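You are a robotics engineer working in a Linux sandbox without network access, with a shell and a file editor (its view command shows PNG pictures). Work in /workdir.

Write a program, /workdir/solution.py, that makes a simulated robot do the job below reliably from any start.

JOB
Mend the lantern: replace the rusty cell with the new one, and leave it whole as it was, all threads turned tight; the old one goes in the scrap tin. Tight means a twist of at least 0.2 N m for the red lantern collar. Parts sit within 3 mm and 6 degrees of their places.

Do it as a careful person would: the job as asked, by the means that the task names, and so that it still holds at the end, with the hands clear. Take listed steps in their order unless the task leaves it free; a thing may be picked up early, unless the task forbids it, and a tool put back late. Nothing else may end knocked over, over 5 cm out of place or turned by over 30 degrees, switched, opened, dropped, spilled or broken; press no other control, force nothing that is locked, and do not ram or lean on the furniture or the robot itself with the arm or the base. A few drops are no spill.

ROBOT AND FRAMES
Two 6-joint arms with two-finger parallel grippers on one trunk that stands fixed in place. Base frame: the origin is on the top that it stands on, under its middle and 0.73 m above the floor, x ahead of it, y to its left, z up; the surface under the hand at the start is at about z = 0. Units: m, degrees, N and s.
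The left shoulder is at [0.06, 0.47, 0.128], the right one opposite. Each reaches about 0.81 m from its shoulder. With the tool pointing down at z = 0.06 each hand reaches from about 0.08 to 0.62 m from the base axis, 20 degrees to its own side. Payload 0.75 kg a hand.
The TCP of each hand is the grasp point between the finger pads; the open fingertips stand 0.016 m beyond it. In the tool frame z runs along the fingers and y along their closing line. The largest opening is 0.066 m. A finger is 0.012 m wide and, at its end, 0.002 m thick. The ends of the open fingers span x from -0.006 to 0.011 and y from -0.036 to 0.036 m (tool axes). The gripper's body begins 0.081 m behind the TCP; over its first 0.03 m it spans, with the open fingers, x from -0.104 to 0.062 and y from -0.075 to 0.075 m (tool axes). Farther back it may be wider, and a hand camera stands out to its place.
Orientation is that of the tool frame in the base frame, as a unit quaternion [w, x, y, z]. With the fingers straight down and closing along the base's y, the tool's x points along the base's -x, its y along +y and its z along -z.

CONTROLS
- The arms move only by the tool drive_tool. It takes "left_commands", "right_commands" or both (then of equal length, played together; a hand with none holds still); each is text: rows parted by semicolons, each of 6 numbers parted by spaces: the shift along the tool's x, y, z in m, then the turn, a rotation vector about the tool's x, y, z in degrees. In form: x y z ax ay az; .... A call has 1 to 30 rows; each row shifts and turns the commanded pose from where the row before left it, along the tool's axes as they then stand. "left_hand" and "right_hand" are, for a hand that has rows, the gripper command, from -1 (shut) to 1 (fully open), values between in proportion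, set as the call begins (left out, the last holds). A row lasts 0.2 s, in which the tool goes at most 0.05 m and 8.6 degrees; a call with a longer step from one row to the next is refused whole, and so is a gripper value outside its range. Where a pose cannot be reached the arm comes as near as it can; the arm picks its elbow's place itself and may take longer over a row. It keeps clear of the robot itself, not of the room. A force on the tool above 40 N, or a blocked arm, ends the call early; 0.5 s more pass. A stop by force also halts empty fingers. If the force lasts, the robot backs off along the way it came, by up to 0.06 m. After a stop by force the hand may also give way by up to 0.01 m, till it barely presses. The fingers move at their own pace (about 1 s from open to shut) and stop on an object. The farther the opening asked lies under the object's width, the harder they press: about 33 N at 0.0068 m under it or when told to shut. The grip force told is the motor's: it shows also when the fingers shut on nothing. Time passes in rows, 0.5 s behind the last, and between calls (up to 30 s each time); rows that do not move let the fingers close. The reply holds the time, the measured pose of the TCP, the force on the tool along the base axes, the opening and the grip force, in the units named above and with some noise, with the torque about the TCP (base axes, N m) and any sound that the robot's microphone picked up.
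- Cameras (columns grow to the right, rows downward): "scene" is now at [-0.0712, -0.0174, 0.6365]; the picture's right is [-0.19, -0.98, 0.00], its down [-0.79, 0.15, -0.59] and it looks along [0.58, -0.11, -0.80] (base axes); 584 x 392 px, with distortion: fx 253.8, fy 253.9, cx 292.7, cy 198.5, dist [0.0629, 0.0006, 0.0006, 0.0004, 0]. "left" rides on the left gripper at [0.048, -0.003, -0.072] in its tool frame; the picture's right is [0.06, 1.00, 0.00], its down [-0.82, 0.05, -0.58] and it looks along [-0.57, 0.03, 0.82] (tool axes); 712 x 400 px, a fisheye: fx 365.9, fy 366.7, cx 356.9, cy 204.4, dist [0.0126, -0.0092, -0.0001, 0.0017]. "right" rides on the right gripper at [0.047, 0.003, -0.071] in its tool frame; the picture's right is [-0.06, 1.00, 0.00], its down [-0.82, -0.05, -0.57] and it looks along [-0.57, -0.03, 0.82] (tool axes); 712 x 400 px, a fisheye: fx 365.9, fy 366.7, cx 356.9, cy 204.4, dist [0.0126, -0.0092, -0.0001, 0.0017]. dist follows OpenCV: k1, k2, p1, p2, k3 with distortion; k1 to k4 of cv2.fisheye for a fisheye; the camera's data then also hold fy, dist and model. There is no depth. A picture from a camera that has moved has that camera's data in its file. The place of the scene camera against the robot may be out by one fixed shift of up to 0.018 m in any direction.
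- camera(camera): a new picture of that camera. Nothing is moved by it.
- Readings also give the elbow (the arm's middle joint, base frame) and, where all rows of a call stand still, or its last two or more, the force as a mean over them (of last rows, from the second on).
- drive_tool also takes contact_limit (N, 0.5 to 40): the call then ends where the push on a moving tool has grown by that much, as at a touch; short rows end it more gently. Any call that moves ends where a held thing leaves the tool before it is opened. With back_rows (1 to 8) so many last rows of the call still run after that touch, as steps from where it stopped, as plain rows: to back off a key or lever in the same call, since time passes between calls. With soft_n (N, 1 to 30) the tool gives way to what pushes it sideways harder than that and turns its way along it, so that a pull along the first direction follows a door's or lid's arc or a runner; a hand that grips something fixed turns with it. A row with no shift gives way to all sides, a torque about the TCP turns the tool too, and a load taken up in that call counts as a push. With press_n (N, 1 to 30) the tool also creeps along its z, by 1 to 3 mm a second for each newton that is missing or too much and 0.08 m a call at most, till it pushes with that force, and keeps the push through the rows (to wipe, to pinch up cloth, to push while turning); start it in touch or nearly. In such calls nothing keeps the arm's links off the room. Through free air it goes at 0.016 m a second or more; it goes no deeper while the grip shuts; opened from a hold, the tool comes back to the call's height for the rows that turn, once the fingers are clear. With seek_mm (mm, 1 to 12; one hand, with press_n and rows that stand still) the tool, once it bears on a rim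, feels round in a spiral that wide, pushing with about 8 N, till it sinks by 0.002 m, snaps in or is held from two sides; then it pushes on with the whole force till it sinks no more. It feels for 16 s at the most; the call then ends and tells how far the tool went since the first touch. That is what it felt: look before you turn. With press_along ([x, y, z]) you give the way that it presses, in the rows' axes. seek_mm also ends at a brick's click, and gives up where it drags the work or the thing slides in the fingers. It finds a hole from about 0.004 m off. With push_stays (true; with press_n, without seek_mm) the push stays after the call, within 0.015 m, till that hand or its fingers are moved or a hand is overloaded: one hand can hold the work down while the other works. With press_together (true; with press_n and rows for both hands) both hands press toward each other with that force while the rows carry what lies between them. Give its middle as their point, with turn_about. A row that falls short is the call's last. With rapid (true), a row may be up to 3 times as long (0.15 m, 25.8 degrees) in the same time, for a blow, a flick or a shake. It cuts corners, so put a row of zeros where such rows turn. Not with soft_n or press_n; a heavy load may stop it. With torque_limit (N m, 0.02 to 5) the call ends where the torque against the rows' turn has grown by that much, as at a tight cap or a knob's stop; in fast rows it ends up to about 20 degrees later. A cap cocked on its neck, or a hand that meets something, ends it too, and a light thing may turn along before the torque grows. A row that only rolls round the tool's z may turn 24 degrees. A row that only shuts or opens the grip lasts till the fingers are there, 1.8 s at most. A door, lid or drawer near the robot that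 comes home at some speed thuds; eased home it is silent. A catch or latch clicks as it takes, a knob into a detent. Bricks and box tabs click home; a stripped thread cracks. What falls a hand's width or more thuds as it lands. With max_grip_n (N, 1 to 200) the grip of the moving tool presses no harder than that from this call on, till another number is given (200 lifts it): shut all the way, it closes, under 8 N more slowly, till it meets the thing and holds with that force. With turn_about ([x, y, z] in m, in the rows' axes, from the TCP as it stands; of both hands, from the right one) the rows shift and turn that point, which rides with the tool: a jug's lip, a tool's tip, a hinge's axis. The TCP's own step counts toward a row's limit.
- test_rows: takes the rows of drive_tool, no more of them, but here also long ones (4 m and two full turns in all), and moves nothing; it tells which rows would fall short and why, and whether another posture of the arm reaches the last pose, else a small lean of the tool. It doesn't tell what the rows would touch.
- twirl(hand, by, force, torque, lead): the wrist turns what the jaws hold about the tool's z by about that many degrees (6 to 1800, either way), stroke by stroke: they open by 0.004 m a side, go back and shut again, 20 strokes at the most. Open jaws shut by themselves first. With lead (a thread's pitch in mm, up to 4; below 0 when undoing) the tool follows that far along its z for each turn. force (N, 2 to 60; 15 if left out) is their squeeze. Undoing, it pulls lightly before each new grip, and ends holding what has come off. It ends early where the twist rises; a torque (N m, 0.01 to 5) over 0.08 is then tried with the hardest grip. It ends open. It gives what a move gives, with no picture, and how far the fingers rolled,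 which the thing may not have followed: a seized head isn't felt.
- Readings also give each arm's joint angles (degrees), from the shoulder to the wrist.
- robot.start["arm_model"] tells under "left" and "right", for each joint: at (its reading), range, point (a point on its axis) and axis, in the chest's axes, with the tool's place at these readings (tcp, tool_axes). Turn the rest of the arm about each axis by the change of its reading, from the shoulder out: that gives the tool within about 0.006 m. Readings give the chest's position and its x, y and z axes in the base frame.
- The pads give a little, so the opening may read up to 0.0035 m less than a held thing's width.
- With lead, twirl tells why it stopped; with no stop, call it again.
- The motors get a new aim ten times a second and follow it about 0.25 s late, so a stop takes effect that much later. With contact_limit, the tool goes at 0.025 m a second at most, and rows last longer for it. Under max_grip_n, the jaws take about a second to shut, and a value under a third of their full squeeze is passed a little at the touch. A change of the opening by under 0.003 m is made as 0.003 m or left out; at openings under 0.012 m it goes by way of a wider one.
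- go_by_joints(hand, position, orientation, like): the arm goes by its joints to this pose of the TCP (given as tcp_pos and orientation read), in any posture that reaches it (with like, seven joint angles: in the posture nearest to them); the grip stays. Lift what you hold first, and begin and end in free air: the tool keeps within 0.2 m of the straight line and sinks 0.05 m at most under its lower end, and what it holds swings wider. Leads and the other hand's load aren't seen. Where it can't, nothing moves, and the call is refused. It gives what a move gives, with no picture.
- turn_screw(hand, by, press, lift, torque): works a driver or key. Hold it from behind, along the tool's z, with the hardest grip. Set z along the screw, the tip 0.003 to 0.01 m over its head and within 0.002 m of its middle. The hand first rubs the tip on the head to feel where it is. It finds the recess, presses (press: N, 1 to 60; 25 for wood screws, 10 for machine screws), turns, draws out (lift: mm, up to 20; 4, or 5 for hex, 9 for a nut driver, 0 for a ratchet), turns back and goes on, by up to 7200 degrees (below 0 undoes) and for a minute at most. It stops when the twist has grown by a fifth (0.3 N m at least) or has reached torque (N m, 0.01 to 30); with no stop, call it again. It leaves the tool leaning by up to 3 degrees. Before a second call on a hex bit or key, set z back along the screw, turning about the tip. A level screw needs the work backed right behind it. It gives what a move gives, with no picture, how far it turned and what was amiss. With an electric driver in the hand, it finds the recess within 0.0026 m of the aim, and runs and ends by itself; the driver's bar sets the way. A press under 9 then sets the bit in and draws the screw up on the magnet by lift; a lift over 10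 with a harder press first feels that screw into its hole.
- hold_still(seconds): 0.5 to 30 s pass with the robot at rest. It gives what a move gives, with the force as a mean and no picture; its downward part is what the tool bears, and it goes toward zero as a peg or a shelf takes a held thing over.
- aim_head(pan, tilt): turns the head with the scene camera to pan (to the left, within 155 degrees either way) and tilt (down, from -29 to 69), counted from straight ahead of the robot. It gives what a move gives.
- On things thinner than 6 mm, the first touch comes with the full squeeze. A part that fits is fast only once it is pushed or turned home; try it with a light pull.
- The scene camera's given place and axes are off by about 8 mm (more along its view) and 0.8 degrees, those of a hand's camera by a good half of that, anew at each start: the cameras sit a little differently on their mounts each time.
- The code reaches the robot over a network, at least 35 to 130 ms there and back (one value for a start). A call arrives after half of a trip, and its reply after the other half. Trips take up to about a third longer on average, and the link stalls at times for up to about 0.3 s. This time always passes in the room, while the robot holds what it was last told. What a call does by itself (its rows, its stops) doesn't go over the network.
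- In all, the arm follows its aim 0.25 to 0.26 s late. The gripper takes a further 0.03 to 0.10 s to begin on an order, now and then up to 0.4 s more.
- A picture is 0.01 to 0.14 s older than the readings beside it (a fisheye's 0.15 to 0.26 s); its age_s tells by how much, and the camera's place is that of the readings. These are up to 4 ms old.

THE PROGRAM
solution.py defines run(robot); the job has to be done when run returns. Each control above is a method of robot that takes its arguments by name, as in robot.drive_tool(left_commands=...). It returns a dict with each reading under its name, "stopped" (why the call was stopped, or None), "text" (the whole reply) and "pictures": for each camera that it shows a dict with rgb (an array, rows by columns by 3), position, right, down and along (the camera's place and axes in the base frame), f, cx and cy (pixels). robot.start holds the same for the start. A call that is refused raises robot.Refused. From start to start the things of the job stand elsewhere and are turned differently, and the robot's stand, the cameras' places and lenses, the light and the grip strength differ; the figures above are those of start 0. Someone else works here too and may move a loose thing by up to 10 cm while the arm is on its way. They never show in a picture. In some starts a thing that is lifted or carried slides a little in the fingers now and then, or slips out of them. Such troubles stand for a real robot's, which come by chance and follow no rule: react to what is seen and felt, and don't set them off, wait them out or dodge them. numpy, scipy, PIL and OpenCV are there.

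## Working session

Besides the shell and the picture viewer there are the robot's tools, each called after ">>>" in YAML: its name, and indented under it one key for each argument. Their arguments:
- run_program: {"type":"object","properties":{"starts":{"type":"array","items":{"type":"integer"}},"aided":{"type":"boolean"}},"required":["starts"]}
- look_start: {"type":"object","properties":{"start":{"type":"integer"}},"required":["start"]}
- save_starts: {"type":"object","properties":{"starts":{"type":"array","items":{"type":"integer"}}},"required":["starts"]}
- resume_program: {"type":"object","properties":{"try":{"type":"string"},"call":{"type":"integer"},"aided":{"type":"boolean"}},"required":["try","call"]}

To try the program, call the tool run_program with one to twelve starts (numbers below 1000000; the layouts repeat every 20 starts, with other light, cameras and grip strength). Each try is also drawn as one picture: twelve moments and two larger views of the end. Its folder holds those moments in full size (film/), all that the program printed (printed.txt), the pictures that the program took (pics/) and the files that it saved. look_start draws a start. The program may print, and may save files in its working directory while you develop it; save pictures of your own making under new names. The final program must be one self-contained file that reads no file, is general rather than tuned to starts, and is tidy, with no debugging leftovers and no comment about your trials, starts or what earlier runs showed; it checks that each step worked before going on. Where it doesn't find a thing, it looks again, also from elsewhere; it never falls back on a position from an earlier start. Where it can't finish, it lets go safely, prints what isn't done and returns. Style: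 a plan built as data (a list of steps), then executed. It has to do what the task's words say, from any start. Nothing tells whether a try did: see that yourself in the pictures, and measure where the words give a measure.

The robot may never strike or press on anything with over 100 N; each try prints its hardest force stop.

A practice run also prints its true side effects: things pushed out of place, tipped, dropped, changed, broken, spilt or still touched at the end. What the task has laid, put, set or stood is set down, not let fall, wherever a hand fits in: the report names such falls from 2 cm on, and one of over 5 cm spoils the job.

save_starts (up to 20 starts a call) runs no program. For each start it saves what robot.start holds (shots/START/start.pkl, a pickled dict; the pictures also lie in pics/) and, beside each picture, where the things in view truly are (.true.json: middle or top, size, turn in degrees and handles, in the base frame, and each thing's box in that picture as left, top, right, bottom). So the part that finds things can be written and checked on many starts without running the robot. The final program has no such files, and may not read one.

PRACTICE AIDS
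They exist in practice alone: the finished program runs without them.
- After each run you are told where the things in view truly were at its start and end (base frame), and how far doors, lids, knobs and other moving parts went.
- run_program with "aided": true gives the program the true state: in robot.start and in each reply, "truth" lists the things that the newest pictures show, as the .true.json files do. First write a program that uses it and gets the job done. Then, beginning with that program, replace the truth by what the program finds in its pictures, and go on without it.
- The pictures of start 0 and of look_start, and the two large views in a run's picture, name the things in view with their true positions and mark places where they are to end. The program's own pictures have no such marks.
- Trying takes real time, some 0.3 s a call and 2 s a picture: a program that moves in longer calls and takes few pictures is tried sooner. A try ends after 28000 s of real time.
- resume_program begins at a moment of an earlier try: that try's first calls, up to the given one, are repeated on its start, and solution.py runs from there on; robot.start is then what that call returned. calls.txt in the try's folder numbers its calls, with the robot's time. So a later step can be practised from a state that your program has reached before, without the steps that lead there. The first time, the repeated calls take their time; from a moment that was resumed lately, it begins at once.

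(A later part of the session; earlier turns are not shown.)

```bash
cd /workdir && sed -n 292,324p src/60_job.py; cat dev/cycle.py; cat dev/off2.py; cat dev/dbg.py
```

```text
            raise Mishap(f"the light head came along with the {part.name}")

    def shed_head(self, arm):
        """Lifts the globe a little, and sways it for as long as the light head clings to it."""
        arm.draw_up(0.016)
        middle = arm.pose
        for swing in range(12):
            if self.head_shows(arm.look(), (arm.pose @ arm.grip).p, 0.0228):
                break
            aside = middle.R @ about_z(1.1 * swing) @ [0, 0.003, 0]
            for shift in (aside - 0.006 * UP, -aside - 0.006 * UP, 0):
                arm.move(middle.shifted(shift), stride=0.002, within=0.001)
        if swing:
            arm.roll(-HALF_FACET, pace=0.1)

    def head_shows(self, view, centre, radius):
        """Whether the head's white flange covers the black neck, this far from the centre."""
        flange = facing_arc(view, at_height(centre, NECK_TOP + 0.001), radius)
        share = np.median(sample(view.rgb, flange)) / np.percentile(view.rgb, 80)
        log('flange', '%.2f' % share)  #DBG
        return share > 0.4

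    def fallen_grip(self, part):
        """The grip that turns a fallen part a quarter nearer to upright or, failing that, one to lay it elsewhere."""
        for quarters in (1, 0):
            for arm, pose, part.tilt in self.bench.grips(part, part.pose, [self.worker, self.helper], quarters):
                log('turn over', part.name, arm.side, dg([*attitude(part.pose), part.tilt, yaw_of(pose), np.arccos(-pose.R[2, 2])]))  #DBG
                return arm, pose
        raise Trouble(f"there is no room to grip the fallen {part.name}")

    def turn_over(self, part, finder):
        arm, pose = self.fallen_grip(part)
        if arm is not finder:

def tru(job):
    job.worker.look();T=RB.log[-1][2]['truth'];T=T['things'] if isinstance(T,dict) else T
    g={t['name']:t for t in T if 'centre' in t}
    h,b=g.get('white light head'),g.get('clear lantern globe')
    return round(h['centre'][2]*1000-85),wrapped(b['yaw']-h['yaw'],22.5),h['tilt'],h['yaw']
_hs=Job.head_shows
def hs(self,view,c,r):
    ok=_hs(self,view,c,r);T=RB.log[-1][2]['truth'];T=T['things'] if isinstance(T,dict) else T
    g={t['name']:t for t in T if 'centre' in t};h,b=g.get('white light head'),g.get('clear lantern globe')
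    if h and b: log('EXP','%s%d/%d/%d'%('-+'[int(ok)],round(h['centre'][2]*1000-85),h['tilt'],wrapped(b['yaw']-h['yaw'],22.5)))
    return ok
Job.head_shows=hs
def cycle(job):
    arm,globe,head=job.worker,job.bench.parts['globe'],job.bench.parts['head']
    lean=least_lean(arm,globe.pose.p)
    for i in range(CYCLES):
        for k in range(4):
            try: job.pick(arm,globe,lean);break
            except Mishap as m:
                log('EXP ALONG|');job.free_hands()
                if head.place!=IN_LANTERN or arm.held: return
        else: return
        log('EXP clean|')
        job.hover(arm,carry_pose(arm.grip,job.bench.seat_pose(arm.held).p,yaw_of(arm.pose)),arm.held.rim)
        for _ in range(3):
            s=tru(job)
            if abs(s[1])<.6: break
            arm.roll(np.radians(s[1]))
        for aim in AIMS:
            if job.land(arm,arm.held.pose.p+aim,IN_LANTERN,arm.held.rim): break
            job.hover(arm,carry_pose(arm.grip,job.bench.seat_pose(arm.held).p,yaw_of(arm.pose)),arm.held.rim)
CYCLES=8
PLAN[4:]=[('cycle',cycle),PLAN[-1]]
import sys,pickle,time,glob,json;sys.path.insert(0,'.')
import numpy as np
from PIL import Image
exec(''.join(open(f).read() for f in sorted(glob.glob('src/*.py'))))
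exec(open('dev/dbg.py').read().split('_run=run')[0])
class RBc: pass
RB=RBc();RB.ims=[];RB.pic=0;RB.log=[];RB.last={'clock':0};RB.f=sys.stdout
SH={'collar':COLLAR,'globe':GLOBE,'head':HEAD,'rusty cell':OLD_CELL,'new cell':NEW_CELL,'tin':TIN}
TN={'collar':'red lantern collar','globe':'clear lantern globe','head':'white light head','rusty cell':'rusty cell','new cell':'cell','tin':'scrap tin','refl':'silver reflector'}
def views(run,only=None):
    st,lg,V=pickle.load(open(f'runs/{run}/log.pkl','rb'));files=sorted(f for f in glob.glob(f'runs/{run}/pics/*.png') if not f.split('/')[-1].startswith('000_'))
    files.sort(key=lambda f:int(f.split('/')[-1].split('_')[0]))
    cams=[i+1 for i,l in enumerate(lg) if l[0]=='camera'];F=dict(zip(cams,files))
    for d in V:
        if only and d['i'] not in only: continue
        v=View(dict(d['data'],rgb=np.array(Image.open(F[d['i']]).convert('RGB'))));v.pose=Pose(*d['pose']);v.tool=Pose(*d['tool']);v.joints=d['joints'];v.opening=d['opening'];v.i=d['i'];v.truth=d['truth'];v.side=d['side'];v.file=F[d['i']]
        if d['held']: v.held=(v.tool@Pose(*d['held'][1:]),SH[d['held'][0]])
        RB.pic=v.i
        yield v
def true(v,name):
    T=v.truth or []
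    for t in (T['things'] if isinstance(T,dict) else T):
        if t['name']==TN[name] and 'centre' in t: return t
def sheet(cols=8,out='dev/m.png'):
    ims=RB.ims
    while len(ims)%cols: ims.append(ims[0]*0)
    cv2.imwrite(out,np.vstack([np.hstack(ims[i:i+cols]) for i in range(0,len(ims),cols)]))


import pickle, time, traceback
np.set_printoptions(precision=3, suppress=True, linewidth=200)
SHORT={'white light head':'head','silver reflector':'refl','clear lantern globe':'globe','red lantern collar':'collar','red lantern foot':'foot','cell':'new','rusty cell':'old','scrap tin':'tin'}
class Rec:
    def __init__(s, robot):
        s._r=robot; s.start=robot.start; s.Refused=robot.Refused; s.log=[]; s.f=open('notes.txt','w'); s.last=robot.start; s.seen={}; s.views=[]; s.ims=[]; s.pic=0; s.checkpoints={}
        if globals().get('RESUME'): s.start=RESUME['start']; s.log=[('skip',{},{})]*RESUME['call']
    def __getattr__(s, name):
        def f(**k):
            r=getattr(s._r,name)(**k)
            s.log.append((name,k,{a:b for a,b in r.items() if a!='pictures'}))
            if name=='camera': s.pic=len(s.log); s.data=r['pictures'][k['camera']]
            if 'clock' in r: s.last=r
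            extra=[l for l in r['text'].split('\n') if l and not l.startswith(('clock','left','right','chest','head pan','taken','stop','hardest'))]
            if extra or r['stopped']: log('   [%s]'%name,r['stopped'],extra)
            if name=='camera' and r.get('truth'):
                T=r['truth']['things'] if isinstance(r['truth'],dict) else r['truth']; out=[]
                for t in T:
                    if 'centre' in t and t['name'] in SHORT:
                        c=np.array(t['centre'])*1000;o=s.seen.get(t['name'])
                        if o is None or abs(o[0]-c).max()>1.5 or abs(o[1]-t.get('tilt',0))>1.5:
                            s.seen[t['name']]=c,t.get('tilt',0);out.append('%s %d %d %d y%d t%d'%(SHORT[t['name']],*c.round(),t['yaw'],t.get('tilt',0)))
                if out: log('          TRUE',' | '.join(out))
            return r
        return f
def log(*a): print('#%d t%.0f'%(len(RB.log),RB.last['clock']),*a,file=RB.f,flush=True)
def mm(v): return (np.asarray(v)*1000).round(1)
def dg(v): return np.degrees(v).round(1)
def seen(arm,v):
    T=RB.log[-1][2].get('truth')
    RB.views.append(dict(i=RB.pic,side=arm.side,data={k:x for k,x in RB.data.items() if k!='rgb'},pose=(v.pose.R,v.pose.p),tool=(v.tool.R,v.tool.p),joints=v.joints,opening=v.opening,truth=T,
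        held=arm.held and (arm.held.name,arm.grip.R,arm.grip.p)))
def shown(v,shape,pose,text,S=240):
    if pose is None: im=cv2.resize(v.rgb[::-1,::-1,::-1].astype(np.uint8),(S,S))
    else:
        pts,tan=shape.outline(pose.local(v.pose.p));px=v.pixels(pose.apply(pts));c=(px.max(0)+px.min(0))/2;k=S/(np.ptp(px,axis=0).max()*1.35)
        M=np.array([[-k,0,S/2+k*c[0]],[0,-k,S/2+k*c[1]]]);im=cv2.warpAffine((255*(v.rgb/255)**.75).astype(np.uint8)[...,::-1].copy(),M,(S,S),flags=cv2.INTER_CUBIC)
        for p,ok in zip(px,in_sight(v,shape,pose.apply(pts))): cv2.circle(im,tuple(np.round((M@[*p,1])*8).astype(int).tolist()),6,(0,255,0) if ok else (255,0,255),-1,cv2.LINE_AA,3)
    cv2.putText(im,'%d %s'%(RB.pic,text),(3,12),0,.42,(0,255,255));RB.ims.append(im)
def P2(p): return None if p is None else (p.R,p.p)
def UP2(p): return None if p is None else Pose(*p)
ARMKEYS='offsets slack command joints origin calibrated parked opening squeeze force moment'.split()
def checkpoint(job,index):
    B=job.bench;o=B.overview
    st=dict(index=index,start={k:(v if k!='pictures' else {c:dict(d,rgb=np.zeros((4,4,3),np.uint8)) for c,d in v.items()}) for k,v in RB.start.items() if k!='truth'},
        lantern=P2(B.lantern),worker=job.worker.side,clutter=B.clutter,parts={n:{k:(P2(v) if k=='pose' else v) for k,v in p.__dict__.items() if k in('pose','place','fallen','tilt')} for n,p in B.parts.items()},
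        arms=[dict({k:getattr(a,k) for k in ARMKEYS},mount=P2(a.mount)) for a in job.arms],
        overview=o and dict(rgb=cv2.imencode('.jpg',o.rgb.astype(np.uint8),[1,95])[1].tobytes(),f=o.f[0],fy=o.f[1],cx=o.centre[0],cy=o.centre[1],dist=o.k[:5],position=o.pose.p,right=o.pose.R[:,0],down=o.pose.R[:,1],along=o.pose.R[:,2]))
    RB.checkpoints[len(RB.log)]=st
def restore(job):
    st=globals().get('RESUME');B=job.bench
    if not st: return 0
    B.lantern=UP2(st['lantern']);B.clutter=st['clutter']
    for n,d in st['parts'].items(): B.parts[n].__dict__.update(d,pose=UP2(d['pose']))
    if B.parts['reflector'].place!=ON_HEAD: B.parts['head'].shape=BARE_HEAD
    for a,d in zip(job.arms,st['arms']):
        for k in ARMKEYS: setattr(a,k,d[k])
        a.mount=UP2(d['mount'])
    job.worker,job.helper=job.arms if st['worker']=='left' else job.arms[::-1]
    o=st['overview'];B.overview=View(dict(o,rgb=cv2.imdecode(np.frombuffer(o['rgb'],np.uint8),1)))
    return st['index']
_run=run
def run(robot):
    global RB
    RB=Rec(robot)
    try: _run(RB)
    except Exception: log(traceback.format_exc()); raise
    finally:
        pickle.dump(({a:b for a,b in RB.start.items() if a!='pictures'},RB.log,RB.views),open('log.pkl','wb'))
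        pickle.dump(RB.checkpoints,open('checkpoints.pkl','wb'))
        ims=RB.ims
        if ims:
            while len(ims)%8: ims.append(ims[0]*0)
            cv2.imwrite('fits.jpg',np.vstack([np.hstack(ims[i:i+8]) for i in range(0,len(ims),8)]))
```

```bash
cd /workdir && cat src/40_shapes.py
```

```text
# ---------------------------------------------------------------- round parts

NEAR, FAR, ROUND = (0, 62), (100, 180), (0, 180)


class Shape:
    """A round part, measured in mm from the middle of its underside.

    rings: (radius, height, arc) of its visible circles; an arc is counted from the side that faces the eye.
    sides: (radius, from, to) of the walls whose outline shows.
    doubt: the share of its lines that reflections may fake."""

    def __init__(self, radius, height, colour, rings, sides, doubt=0.03):
        self.radius, self.height, self.colour = radius * 1e-3, height * 1e-3, colour
        self.rings, self.sides, self.doubt = rings, sides, doubt
        self.top = 1e-3 * max([height] + [z + 1 for _, z, _ in rings])
        self.extent = 1e-3 * max([radius] + [r for r, _, _ in rings])

    def middle(self, pose):
        return pose.apply(self.height / 2 * UP)

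    def outline(self, eye):
        """Points and tangents of the lines seen from the eye, in the part's own frame."""
        points, tangents = [], []
        for radius, z, (first, last) in self.rings:
            count = max(2, int((last - first) * radius ** 0.5 / 36))
            half = np.radians(first + (last - first) * (np.arange(count) + 0.5) / count)
            angle = np.r_[half, -half]
            points.append(np.c_[radius * np.cos(angle), radius * np.sin(angle), 0 * angle + z])
            tangents.append(np.c_[-np.sin(angle), np.cos(angle), 0 * angle])
        for radius, low, high in self.sides:
            x = radius * min(0.95, 1e-3 * radius / np.hypot(*eye[:2]))
            z = np.arange(low, high, 4.0)
            for y in np.array([1, -1]) * np.sqrt(radius ** 2 - x ** 2):
                points.append(np.c_[0 * z + x, 0 * z + y, z])
                tangents.append(np.tile(UP, (len(z), 1)))
        facing = about_z(np.arctan2(eye[1], eye[0])).T
        return 1e-3 * np.vstack(points) @ facing, np.vstack(tangents) @ facing

    def cover(self):
        """Points within the silhouette and just outside it, for an eye that lies towards +x and above."""
        r, h = self.radius, self.height
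        inner = [(r * np.cos(a), r * np.sin(a), h * z) for a in (-0.8, 0, 0.8) for z in (0.1, 0.35, 0.6, 0.85)]
        inner += [(0.85 * r * np.cos(a), 0.85 * r * np.sin(a), h) for a in np.radians(np.arange(0, 360, 60))]
        r = 1.2 * r + 0.004
        outer = [(0, side * r, h * z) for side in (1, -1) for z in (0.1, 0.5, 0.9)]
        outer += [(way * r * np.cos(a), r * np.sin(a), h * (way < 0)) for way in (1, -1) for a in (-0.7, 0, 0.7)]
        return np.array(inner), np.array(outer)

    def shows_colour(self, view, pose):
        """Whether the part's wall has its colour; grey, which may be clear or mirroring, always passes."""
        wall = facing_arc(view, pose.p + 0.87 * self.height * UP, 0.95 * self.radius)
        return self.colour == "grey" or sample(colour_map(view, self.colour), wall).mean() > 0.3

    def fit(self, view, place):
        """The part's pose, standing near this place, and the share of its lines that lie on edges."""
        return fit_shape(view, self, upright(place), on_level(0.008))


class Tin(Shape):
    """An open box with rounded corners."""

    def __init__(self, length, width, height, corner):
        super().__init__((length + width) / 4, height, "grey", [], [])
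        angle = np.radians(np.arange(0, 360, 4.0))
        ways = np.c_[np.cos(angle), np.sin(angle)]
        core, low, high = np.array([length, width]) / 2 - corner, 0 * angle, 0 * angle + length
        for _ in range(20):
            middle = (low + high) / 2
            beyond = np.maximum(np.abs(ways) * middle[:, None] - core, 0)
            outside = np.linalg.norm(beyond, axis=1) > corner
            low, high = np.where(outside, low, middle), np.where(outside, middle, high)
        self.rim = 1e-3 * np.c_[ways * low[:, None], 0 * angle + height]
        self.extent = 1e-3 * low.max()
        self.normals = np.c_[unit(beyond) * np.sign(ways), 0 * angle]

    def outline(self, eye):
        near = (self.normals * (eye - self.rim)).sum(1, keepdims=True) > 0
        return self.rim - 0.003 * near * self.normals, np.cross(UP, self.normals)

    def match(self, view, poses):
        """How well the tin's grey fills its rim, and ends beyond it, at each of these poses."""
        rim, normals = self.rim[::3], self.normals[::3]
        shares = []
        for offsets in (np.vstack([rim - 0.005 * normals, rim * [0.5, 0.5, 1]]),
                        np.vstack([rim + 0.007 * normals, (rim + 0.007 * normals) * [1, 1, 0]])):
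            points = np.array([pose.apply(offsets) for pose in poses])
            pixels = view.pixels(points)
            seen = view.inside(pixels, 1) & in_sight(view, self, points)
            grey = sample(colour_map(view, "dull"), pixels)
            if shares:
                grey, seen = np.minimum(*np.split(grey, 2, 1)), np.logical_and(*np.split(seen, 2, 1))
            shares.append((grey * seen).sum(1) / np.maximum(seen.sum(1), 0.2 * seen.shape[1]))
        return shares[0] - shares[1]

    def fit(self, view, place):
        """The tin's pose near this place, and the share of its rim that lies on edges."""
        poses = [Pose(about_z(yaw), point) for point in bench_grid(place, 0.03, 0.006) for yaw in np.arange(12) * np.pi / 12]
        match = self.match(view, poses)
        return self.fit_near(view, poses[match.argmax()]) if match.max() > 0.5 else (None, 0.0)

    def fit_near(self, view, guess):
        pose, score = fit_shape(view, self, guess, on_level(0.01) + [free(UP, 0.2, 0.3, turn=True)])
        return pose, min(score, self.match(view, [pose])[0] - 0.25)


class Solid(Shape):
    """A round part in any attitude.

    profile: (radius, height) of its corners, from the bottom up; rings: those of the circles that show on it.
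    waist: the height at which to grip it when it has fallen.
    lie: the tilt of its axis, in degrees, when it lies on its side.
    capped: its top face, unlike its underside, lacks the part's colour."""

    def __init__(self, shape, waist, profile, rings, lie=90, capped=False):
        super().__init__(1e3 * shape.radius, 1e3 * shape.height, shape.colour, [], [], shape.doubt)
        self.top, self.extent, self.lie, self.capped = shape.top, shape.extent, np.radians(lie), capped
        self.waist, self.profile = 1e-3 * waist, 1e-3 * np.array(profile)
        points, tangents, marked = [], [], []
        for radius, z in rings + profile:
            angle = np.linspace(0, 2 * np.pi, int(10 * radius ** 0.5), endpoint=False)
            points.append(1e-3 * np.c_[radius * np.cos(angle), radius * np.sin(angle), 0 * angle + z])
            tangents.append(np.c_[-np.sin(angle), np.cos(angle), 0 * angle])
            marked += [(radius, z) in rings] * len(angle)
        self.circles, self.tangents, self.marked = np.vstack(points), np.vstack(tangents), np.array(marked)

    def outline(self, eye):
        points, tangents, distance = [self.circles], [self.tangents], np.hypot(*eye[:2])
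        for (radius, low), (other, high) in zip(self.profile, self.profile[1:]):
            if radius == other and radius < 0.9 * distance:
                x, z = radius ** 2 / distance, np.arange(low + 0.002, high - 0.001, 0.003)
                for y in np.array([1, -1]) * np.sqrt(radius ** 2 - x ** 2):
                    points.append(np.c_[0 * z + x, 0 * z + y, z] @ about_z(-np.arctan2(eye[1], eye[0])))
                    tangents.append(np.tile(UP, (len(z), 1)))
        points, tangents = np.vstack(points), np.vstack(tangents)
        rays, steps = unit(eye - points), np.geomspace(0.001, 0.07, 12)
        x, y, z = (points + rays * np.r_[steps, -steps][:, None, None]).T
        solid = np.hypot(x, y) < np.interp(z, *self.profile.T[::-1], left=0, right=0) - 0.0002
        marked = np.r_[self.marked, np.zeros(len(points) - len(self.marked), bool)]
        keep = np.flatnonzero(~solid[:, :12].any(1) & (marked | ~solid[:, 12:].any(1)))
        cells = np.round(rays[keep] * np.linalg.norm(eye) / 0.0025)
        keep = keep[np.unique(cells, axis=0, return_index=True)[1]]
        return points[keep], tangents[keep]

    def cover(self):
        size, angle = np.sqrt(2 * self.radius * self.height / np.pi), np.radians(np.arange(0, 360, 30))
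        ring = size * np.c_[np.cos(angle), np.sin(angle), 0 * angle]
        return np.vstack([0.85 * ring, 0.45 * ring[::2]]) + self.radius * UP, 2 * ring + self.radius * UP

    def resting(self, place, heading, tilt):
        """The pose with its middle over the place and its lowest edge on the bench."""
        R = about_z(heading) @ rotation([0, tilt, 0])
        lowest = (self.profile @ [-np.sin(tilt), np.cos(tilt)]).min()
        return Pose(R, at_height(place - self.height / 2 * R[:, 2], -lowest))

    def seen_at(self, view, middle, heading, tilt):
        """The resting pose whose middle shows at the same pixel as this point."""
        height = self.middle(self.resting(middle, heading, tilt))[2]
        return self.resting(view.on_plane(view.pixels(middle), height), heading, tilt)

    def contrast(self, view, pose, shifts):
        """How much more of the part's colour lies just inside its silhouette than outside, at each pixel shift."""
        pixels = view.pixels(pose.apply(self.circles))
        ways = np.c_[np.cos(np.arange(24) * np.pi / 12), np.sin(np.arange(24) * np.pi / 12)]
        hull, middle = cv2.convexHull(pixels.astype(np.float32))[:, 0], pixels.mean(0)
        normals = (np.roll(hull, -1, 0) - hull) @ [[0, -1], [1, 0]]
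        reach = 1 / (ways @ normals.T / (((hull - middle) * normals).sum(1) + 1e-9)).max(1)
        inner, outer = (sample(colour_map(view, self.colour), middle + share * reach[:, None] * ways + shifts[:, None]).mean(1)
                        for share in (0.8, 1.2))
        return inner - outer

    def fit(self, view, place):
        places, trials = bench_grid(at_height(place, self.radius), 0.024, 0.003), []
        shifts = view.pixels(places) - view.pixels(places.mean(0))
        for tilt in (0, np.pi, *self.lie + np.radians([-70, -40, -20, 0, 20, 40, 70])):
            for heading in np.radians(np.arange(0, 1 if tilt in (0, np.pi) else 360, 15)):
                pose = self.seen_at(view, places.mean(0), heading, tilt)
                points, tangents = self.outline(pose.local(view.pose.p))
                pixels, normals = image_normals(view, view.pose, pose.apply(points), tangents @ pose.R.T)
                merit = edge_merit(view, pixels + shifts[:, None], normals, 2.0).mean(1) + 0.3 * self.contrast(view, pose, shifts)
                trials.append((merit.max(), places[merit.argmax()], heading, tilt))
        trials.sort(key=lambda trial: -trial[0])
        trials = trials[:4] + [trial for trial in trials[4:] if trial[3] in (0, np.pi, self.lie)][:6]
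        pose, score = best(self.fit_near(view, self.seen_at(view, *trial[1:])) for trial in trials)
        heading, tilt = attitude(pose)
        flipped = self.lie if abs(tilt - self.lie) < 0.01 else np.pi - tilt
        return best([(pose, score), self.fit_near(view, self.seen_at(view, self.middle(pose), heading + np.pi, flipped))])

    def fit_near(self, view, pose):
        """The resting pose near this one and its score; a part that leans on something has to fit better."""
        misses = np.abs(attitude(pose)[1] - np.array([0, np.pi, self.lie]))
        leaning = misses.min() > 0.01
        for span in (0.1, 0):
            lever = pose.p - self.middle(pose)
            ways = [UP, unit(np.cross(UP, pose.R[:, 2]))][:2 if leaning else int(misses[2] < 0.01)]
            turns = [(np.r_[np.cross(way, lever), way], span, 0.2) for way in ways]
            pose, score = fit_shape(view, self, pose, on_level(0.03 * span) + turns)
            pose = self.seen_at(view, self.middle(pose), *attitude(pose))
        contrast = self.contrast(view, pose, np.zeros((1, 2)))[0]
        return pose, score - 0.08 * leaning - 0.5 * max(0, 0.6 - contrast) - 0.4 * self.wrong_end(view, pose)

    def wrong_end(self, view, pose):
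        """How far the colour of the end that faces the eye speaks against this pose."""
        if not self.capped:
            return 0.0
        top = pose.local(view.pose.p)[2] > 0
        face = pose.apply(bench_grid(top * self.height * UP, 0.005, 0.005))
        return abs(sample(colour_map(view, self.colour), view.pixels(face)).mean() - (not top))


def facing_arc(view, centre, radius):
    """Pixels of that piece of a level circle which faces the eye."""
    angles = bearing(centre, view.pose.p) + np.linspace(-0.6, 0.6, 9)
    return view.pixels(centre + radius * np.c_[np.cos(angles), np.sin(angles), 0 * angles])


def best(fits):
    return max(fits, key=lambda fit: fit[1], default=(None, 0.0))


def attitude(pose):
    """The heading of a part's axis and its tilt from upright."""
    axis = pose.R[:, 2]
    return float(np.arctan2(axis[1], axis[0])), float(np.arccos(np.clip(axis[2], -1, 1)))


def edge_tensor(view, blur):
    """Per pixel, the products of the colour gradients (xx, xy, yy)."""
    if blur not in view.tensors:
        image = cv2.GaussianBlur(np.sqrt(view.rgb + 8), (0, 0), blur)
        dy, dx = (blur * d for d in np.gradient(image, axis=(0, 1)))
        view.tensors[blur] = np.stack([(dx * dx).sum(2), (dx * dy).sum(2), (dy * dy).sum(2)], -1)
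    return view.tensors[blur]


def edge_strength(view, pixels, normals, blur):
    """The gradient across and along a line with these normals."""
    xx, xy, yy = np.moveaxis(sample(edge_tensor(view, blur), pixels), -1, 0)
    x, y = normals[..., 0], normals[..., 1]
    across = np.maximum(xx * x * x + 2 * xy * x * y + yy * y * y, 0)
    return np.sqrt(across), np.sqrt(np.maximum(xx + yy - across, 0))


def edge_merit(view, pixels, normals, blur):
    across, along = edge_strength(view, pixels, normals, blur)
    return (across - along) / (across + along + 0.25)


def nearest_edges(view, pixels, normals, reach):
    """The ridge of the gradient nearest to each pixel along its normal, and whether there is one."""
    steps = np.arange(-reach - 0.5, reach + 0.51, 0.5)
    across, along = edge_strength(view, pixels[:, None] + normals[:, None] * steps[:, None], normals[:, None], 1.0)
    before, here, after = across[:, :-2], across[:, 1:-1], across[:, 2:]
    ridge = (here >= before) & (here > after) & (here > 2 * along[:, 1:-1]) & (here > 0.06)
    merit = ridge * here ** 0.5 * np.exp(-(steps[1:-1] / reach) ** 2)
    best = np.arange(len(pixels)), merit.argmax(1)
    step = steps[1:-1][best[1]] + 0.25 * ((after - before) / np.maximum(2 * here - before - after, 1e-6))[best]
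    good = ridge[best]
    return pixels + normals * (good * step)[:, None], good


def clear_of_fingers(view, points):
    """Which points the fingers do not hide from a hand's camera."""
    if view.tool is None:
        return np.ones(points.shape[:-1], bool)
    points, eye = view.tool.local(points), view.tool.local(view.pose.p)
    hidden = np.zeros(points.shape[:-1], bool)
    for side in (1, -1):
        outer, _, inner = (FINGER_EDGES + [0, view.opening / 2, 0]) * [1, side, 1] - eye
        behind = side * points[..., 1] > view.opening / 2
        for edge, other in ((outer, inner), (inner, outer)):
            normal = unit(np.cross(*edge))
            behind &= unit(points - eye) @ normal * np.sign(other[1] @ normal) > -0.008
        hidden |= behind
    return ~hidden


def in_sight(view, shape, points):
    """Which points of a shape neither the fingers nor another held part hide."""
    clear = clear_of_fingers(view, points)
    if view.held and view.held[1] is not shape:
        pose, held = view.held
        eye = pose.local(view.pose.p)
        ray = pose.local(points) - eye
        ends = np.sort([(z - eye[2]) / ray[..., 2] for z in (0, held.height)], axis=0)
        reach = np.clip(-(ray[..., :2] @ eye[:2]) / (ray[..., :2] ** 2).sum(-1), *ends)
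        clear &= np.linalg.norm(eye[:2] + reach[..., None] * ray[..., :2], axis=-1) > held.extent + 0.001
    return clear


def fit_shape(view, shape, guess, freedoms, above=-1.0):
    """The pose near the guess at which the shape's lines lie on edges, and the share of them that do.

    freedoms: (six-vector of shift and turn in the base's axes, span to search either way, spread).
    above: the part is hidden below this height of its own."""
    ways, spans, spreads = (np.array(column, float) for column in zip(*freedoms))

    def lines(pose):
        points, tangents = shape.outline(pose.local(view.pose.p))
        pixels, normals = image_normals(view, view.pose, pose.apply(points), tangents @ pose.R.T)
        bare = points[:, 2] > above
        seen = bare & view.inside(pixels) & in_sight(view, shape, pose.apply(points))
        return points[seen], pixels[seen], normals[seen], seen.sum() / bare.sum()

    def posed(x):
        return guess.nudged(x @ ways)

    x = np.zeros(len(ways))
    for blur, span in ((2.5, spans), (1.2, None)):
        points, pixels, normals, share = lines(posed(x))
        if share < 0.3:
            return guess, 0.0
        moves = np.array([view.pixels(posed(x + 1e-4 * e).apply(points)) - pixels for e in np.eye(len(x))]) / 1e-4
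        pace = 1.3 * blur / np.sqrt(((moves * normals).sum(-1) ** 2).mean(1))
        counts = np.ceil(span / pace) if span is not None else np.full(len(x), 2) * (spans > 0)
        grid = np.stack(np.meshgrid(*[np.arange(-n, n + 1) * p for n, p in zip(counts, pace)]), -1).reshape(-1, len(x))
        nudges, world = grid @ ways, points @ posed(x).R.T
        trials = view.pixels(posed(x).p + world + nudges[:, None, :3] + np.cross(nudges[:, None, 3:], world))
        x = x + grid[edge_merit(view, trials, normals, blur).mean(1).argmax()]
    for reach in (3, 2, 1.5):
        points, pixels, normals, share = lines(posed(x))
        found, good = nearest_edges(view, pixels, normals, reach)

        def misses(x):
            return ((view.pixels(posed(x).apply(points)) - found) * normals).sum(1)[good]
        x = solve(lambda x: np.r_[misses(x) / 0.5, x / spreads], x, 1e-3)
    return posed(x), float((np.abs(misses(x)) < 1.0).sum() / max(len(points), 1)) * (share > 0.3)


def fit_held(view, shape, guess):
    """The pose of a part in the fingers and its score; a long slide or a tilt has to fit clearly better."""
    x, y, z = view.tool.R.T
    view.held = guess, shape
    pivot = np.r_[np.cross(y, guess.p - view.tool.apply(PAD)), y]
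    shifts = [free(x, 0.003, 0.002), free(z, 0.008, 0.002), free(y, 0, 0.0005)]
    pose, score = fit_shape(view, shape, guess, shifts)
    for start, freedoms in ((guess.shifted(-0.014 * UP), shifts), (guess, shifts + [(pivot, 0.1, 0.04)])):
        other = fit_shape(view, shape, start, freedoms)
        if other[1] > score + shape.doubt:
            pose, score = other
    return pose, score


def free(way, span, spread, turn=False):
    return (np.r_[0, 0, 0, way] if turn else np.r_[way, 0, 0, 0]), span, spread


def upright(point):
    return Pose(np.eye(3), point)


def on_level(span):
    return [free([1, 0, 0], span, 0.02), free([0, 1, 0], span, 0.02)]


def colour_map(view, colour):
    """How well each pixel has this colour, judged against the wood of the bench."""
    if not view.colours:
        logs = np.log(cv2.GaussianBlur(view.rgb, (0, 0), 0.7) + 10)
        tint = np.dstack([logs[..., 0] - logs[..., 1], logs[..., 2] - logs[..., 1], logs.mean(2)])
        woody = tint[(np.abs(tint[..., :2] - WOOD_TINT[:2]).max(-1) < 0.12) & (tint[..., 2] > 4.2)]
        wood = np.median(woody, axis=0) if len(woody) > 2000 else WOOD_TINT
        r, b, light = np.moveaxis(tint - wood, -1, 0).astype(np.float32)
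        dull = ramp(b - r, 0.04, 0.14) * ramp(b - r, 0.6, 0.45)
        view.colours = {"red": ramp(r, 0.4, 0.6) * ramp(b, -0.15, -0.05),
                        "blue": ramp(b - r, 0.5, 0.75),
                        "rust": ramp(r, 0.15, 0.25) * ramp(r, 0.65, 0.5) * ramp(b, 0.0, -0.08),
                        "dull": dull,
                        "grey": dull * ramp(light, -1.1, -0.8),
                        "wood": ramp(np.hypot(r, b), 0.14, 0.08) * ramp(light, -1.0, -0.7)}
    return view.colours[colour]


def bench_grid(middle, span, step):
    side = np.arange(-span, span + 1e-6, step)
    return np.stack(np.meshgrid(side, side, [0.0]), -1).reshape(-1, 3) + middle


def colour_match(view, shape, places):
    """How well a patch of the shape's colour and size stands out at each of these places."""
    ahead = unit((view.pose.p - places) * [1, 1, 0])[:, None]
    shares = []
    for offsets in shape.cover():
        points = places[:, None] + ahead * offsets[:, :1] + np.cross(UP, ahead) * offsets[:, 1:2] + UP * offsets[:, 2:]
        pixels = view.pixels(points)
        seen = view.inside(pixels, 1) & in_sight(view, shape, points)
        shares.append((sample(colour_map(view, shape.colour), pixels) * seen).sum(1)
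                      / np.maximum(seen.sum(1), 0.7 * len(offsets)))
    return shares[0] - 0.7 * shares[1]


def spot_colour(view, shape, places, count=3):
    """The best few of the places for this shape, each with its colour match."""
    match, spots = colour_match(view, shape, places), []
    while len(spots) < count and len(match) and match.max() > 0.3:
        spots.append((places[match.argmax()], float(match.max())))
        match = match * (np.linalg.norm(places - spots[-1][0], axis=1) > 1.2 * shape.radius)
    return spots


WOOD_TINT = np.array([0.13, -0.25, 4.9])
FOOT = Shape(46, 36, "red", [], [])
TIN = Tin(109, 84, 40, 12)
COLLAR = Shape(29, 42, "red", [(22.9, 42.2, ROUND), (26.8, 41.9, FAR), (28.6, 0.2, NEAR), (25.7, 0.9, (135, 180))],
               [(28.5, 6, 26)])
GLOBE = Shape(22.5, 65, "grey", [(22.7, 57.9, (0, 125)), (17.5, 64.2, ROUND), (24.7, 1.1, (0, 80))], [(20.2, 12, 40)],
              doubt=0.1)
HEAD = Shape(20, 48, "grey", [(24.3, 0, (0, 75)), (19.4, 3.5, NEAR), (19.4, 26.4, NEAR), (16.3, 41.6, (0, 125)),
                              (19, 40.2, (80, 150)), (6.7, 56.9, FAR)], [(19.2, 16, 40), (7.2, 44, 56)], doubt=0.15)
BARE_HEAD = Shape(19, 30, "grey", [(24.3, 0, (0, 75)), (19.4, 3.5, NEAR), (19.3, 26, (75, 150)), (6.7, 56.9, FAR)],
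                  [(7.2, 32, 56)], doubt=0.15)
REFLECTOR = Shape(19, 16, "grey", [(16.3, 15.6, (0, 125)), (18.6, 14.6, (60, 180)), (7.9, 1, ROUND)], [], doubt=0.1)
NEW_CELL = Shape(16, 67, "blue", [(15.8, 65.8, FAR), (12, 66.8, ROUND), (14.9, 0.2, NEAR)], [(15.7, 4, 64)])
OLD_CELL = Shape(16, 67, "rust", [(15.8, 65.8, FAR), (5.3, 68.9, ROUND), (14.9, 0.2, NEAR)], [(15.9, 4, 64)])
NECK = Shape(24.5, 56, None, [(24.1, 55.4, (70, 130)), (24.2, 36, (0, 75))], [(24.9, 39, 54)])
CAPPED_NECK = Shape(24.5, 58, None, [(24.4, 58, (0, 75)), (24.2, 36, (0, 50))], [])
FALLEN = {
    COLLAR: Solid(COLLAR, 21, [(28.5, 0), (28.5, 40), (26.8, 42)], [(28.5, 0), (25.7, 0), (26.8, 42), (22.9, 42)]),
    GLOBE: Solid(GLOBE, 32, [(24.7, 0), (24.7, 2), (22.4, 2.1), (22.4, 58), (17.5, 64.5)],
                 [(24.7, 0), (20.2, 0), (17.5, 64.5)], lie=92),
    HEAD: Solid(HEAD, 19, [(24.3, 0), (24.3, 3), (19.3, 3.1), (19.3, 42), (7, 42.1), (7, 57)],
                [(24.3, 0), (24.3, 3), (16.8, 0), (19.3, 26), (7, 57)], lie=101),
    BARE_HEAD: Solid(BARE_HEAD, 19, [(24.3, 0), (24.3, 3), (19.3, 3.1), (19.3, 26), (7, 26.1), (7, 57)],
                     [(24.3, 0), (24.3, 3), (16.8, 0), (19.3, 26), (7, 57)], lie=102),
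    REFLECTOR: Solid(REFLECTOR, 13, [(11, 0), (17, 7), (18.6, 16)], [(7.9, 0), (16.3, 16), (18.6, 16)], lie=60),
    NEW_CELL: Solid(NEW_CELL, 34, [(16, 0), (16, 67.5)], [(16, 0), (16, 67.5)], capped=True),
    OLD_CELL: Solid(OLD_CELL, 34, [(16, 0), (16, 67.5), (5.3, 67.6), (5.3, 70)], [(16, 0), (16, 67.5), (5.3, 70)])}
```

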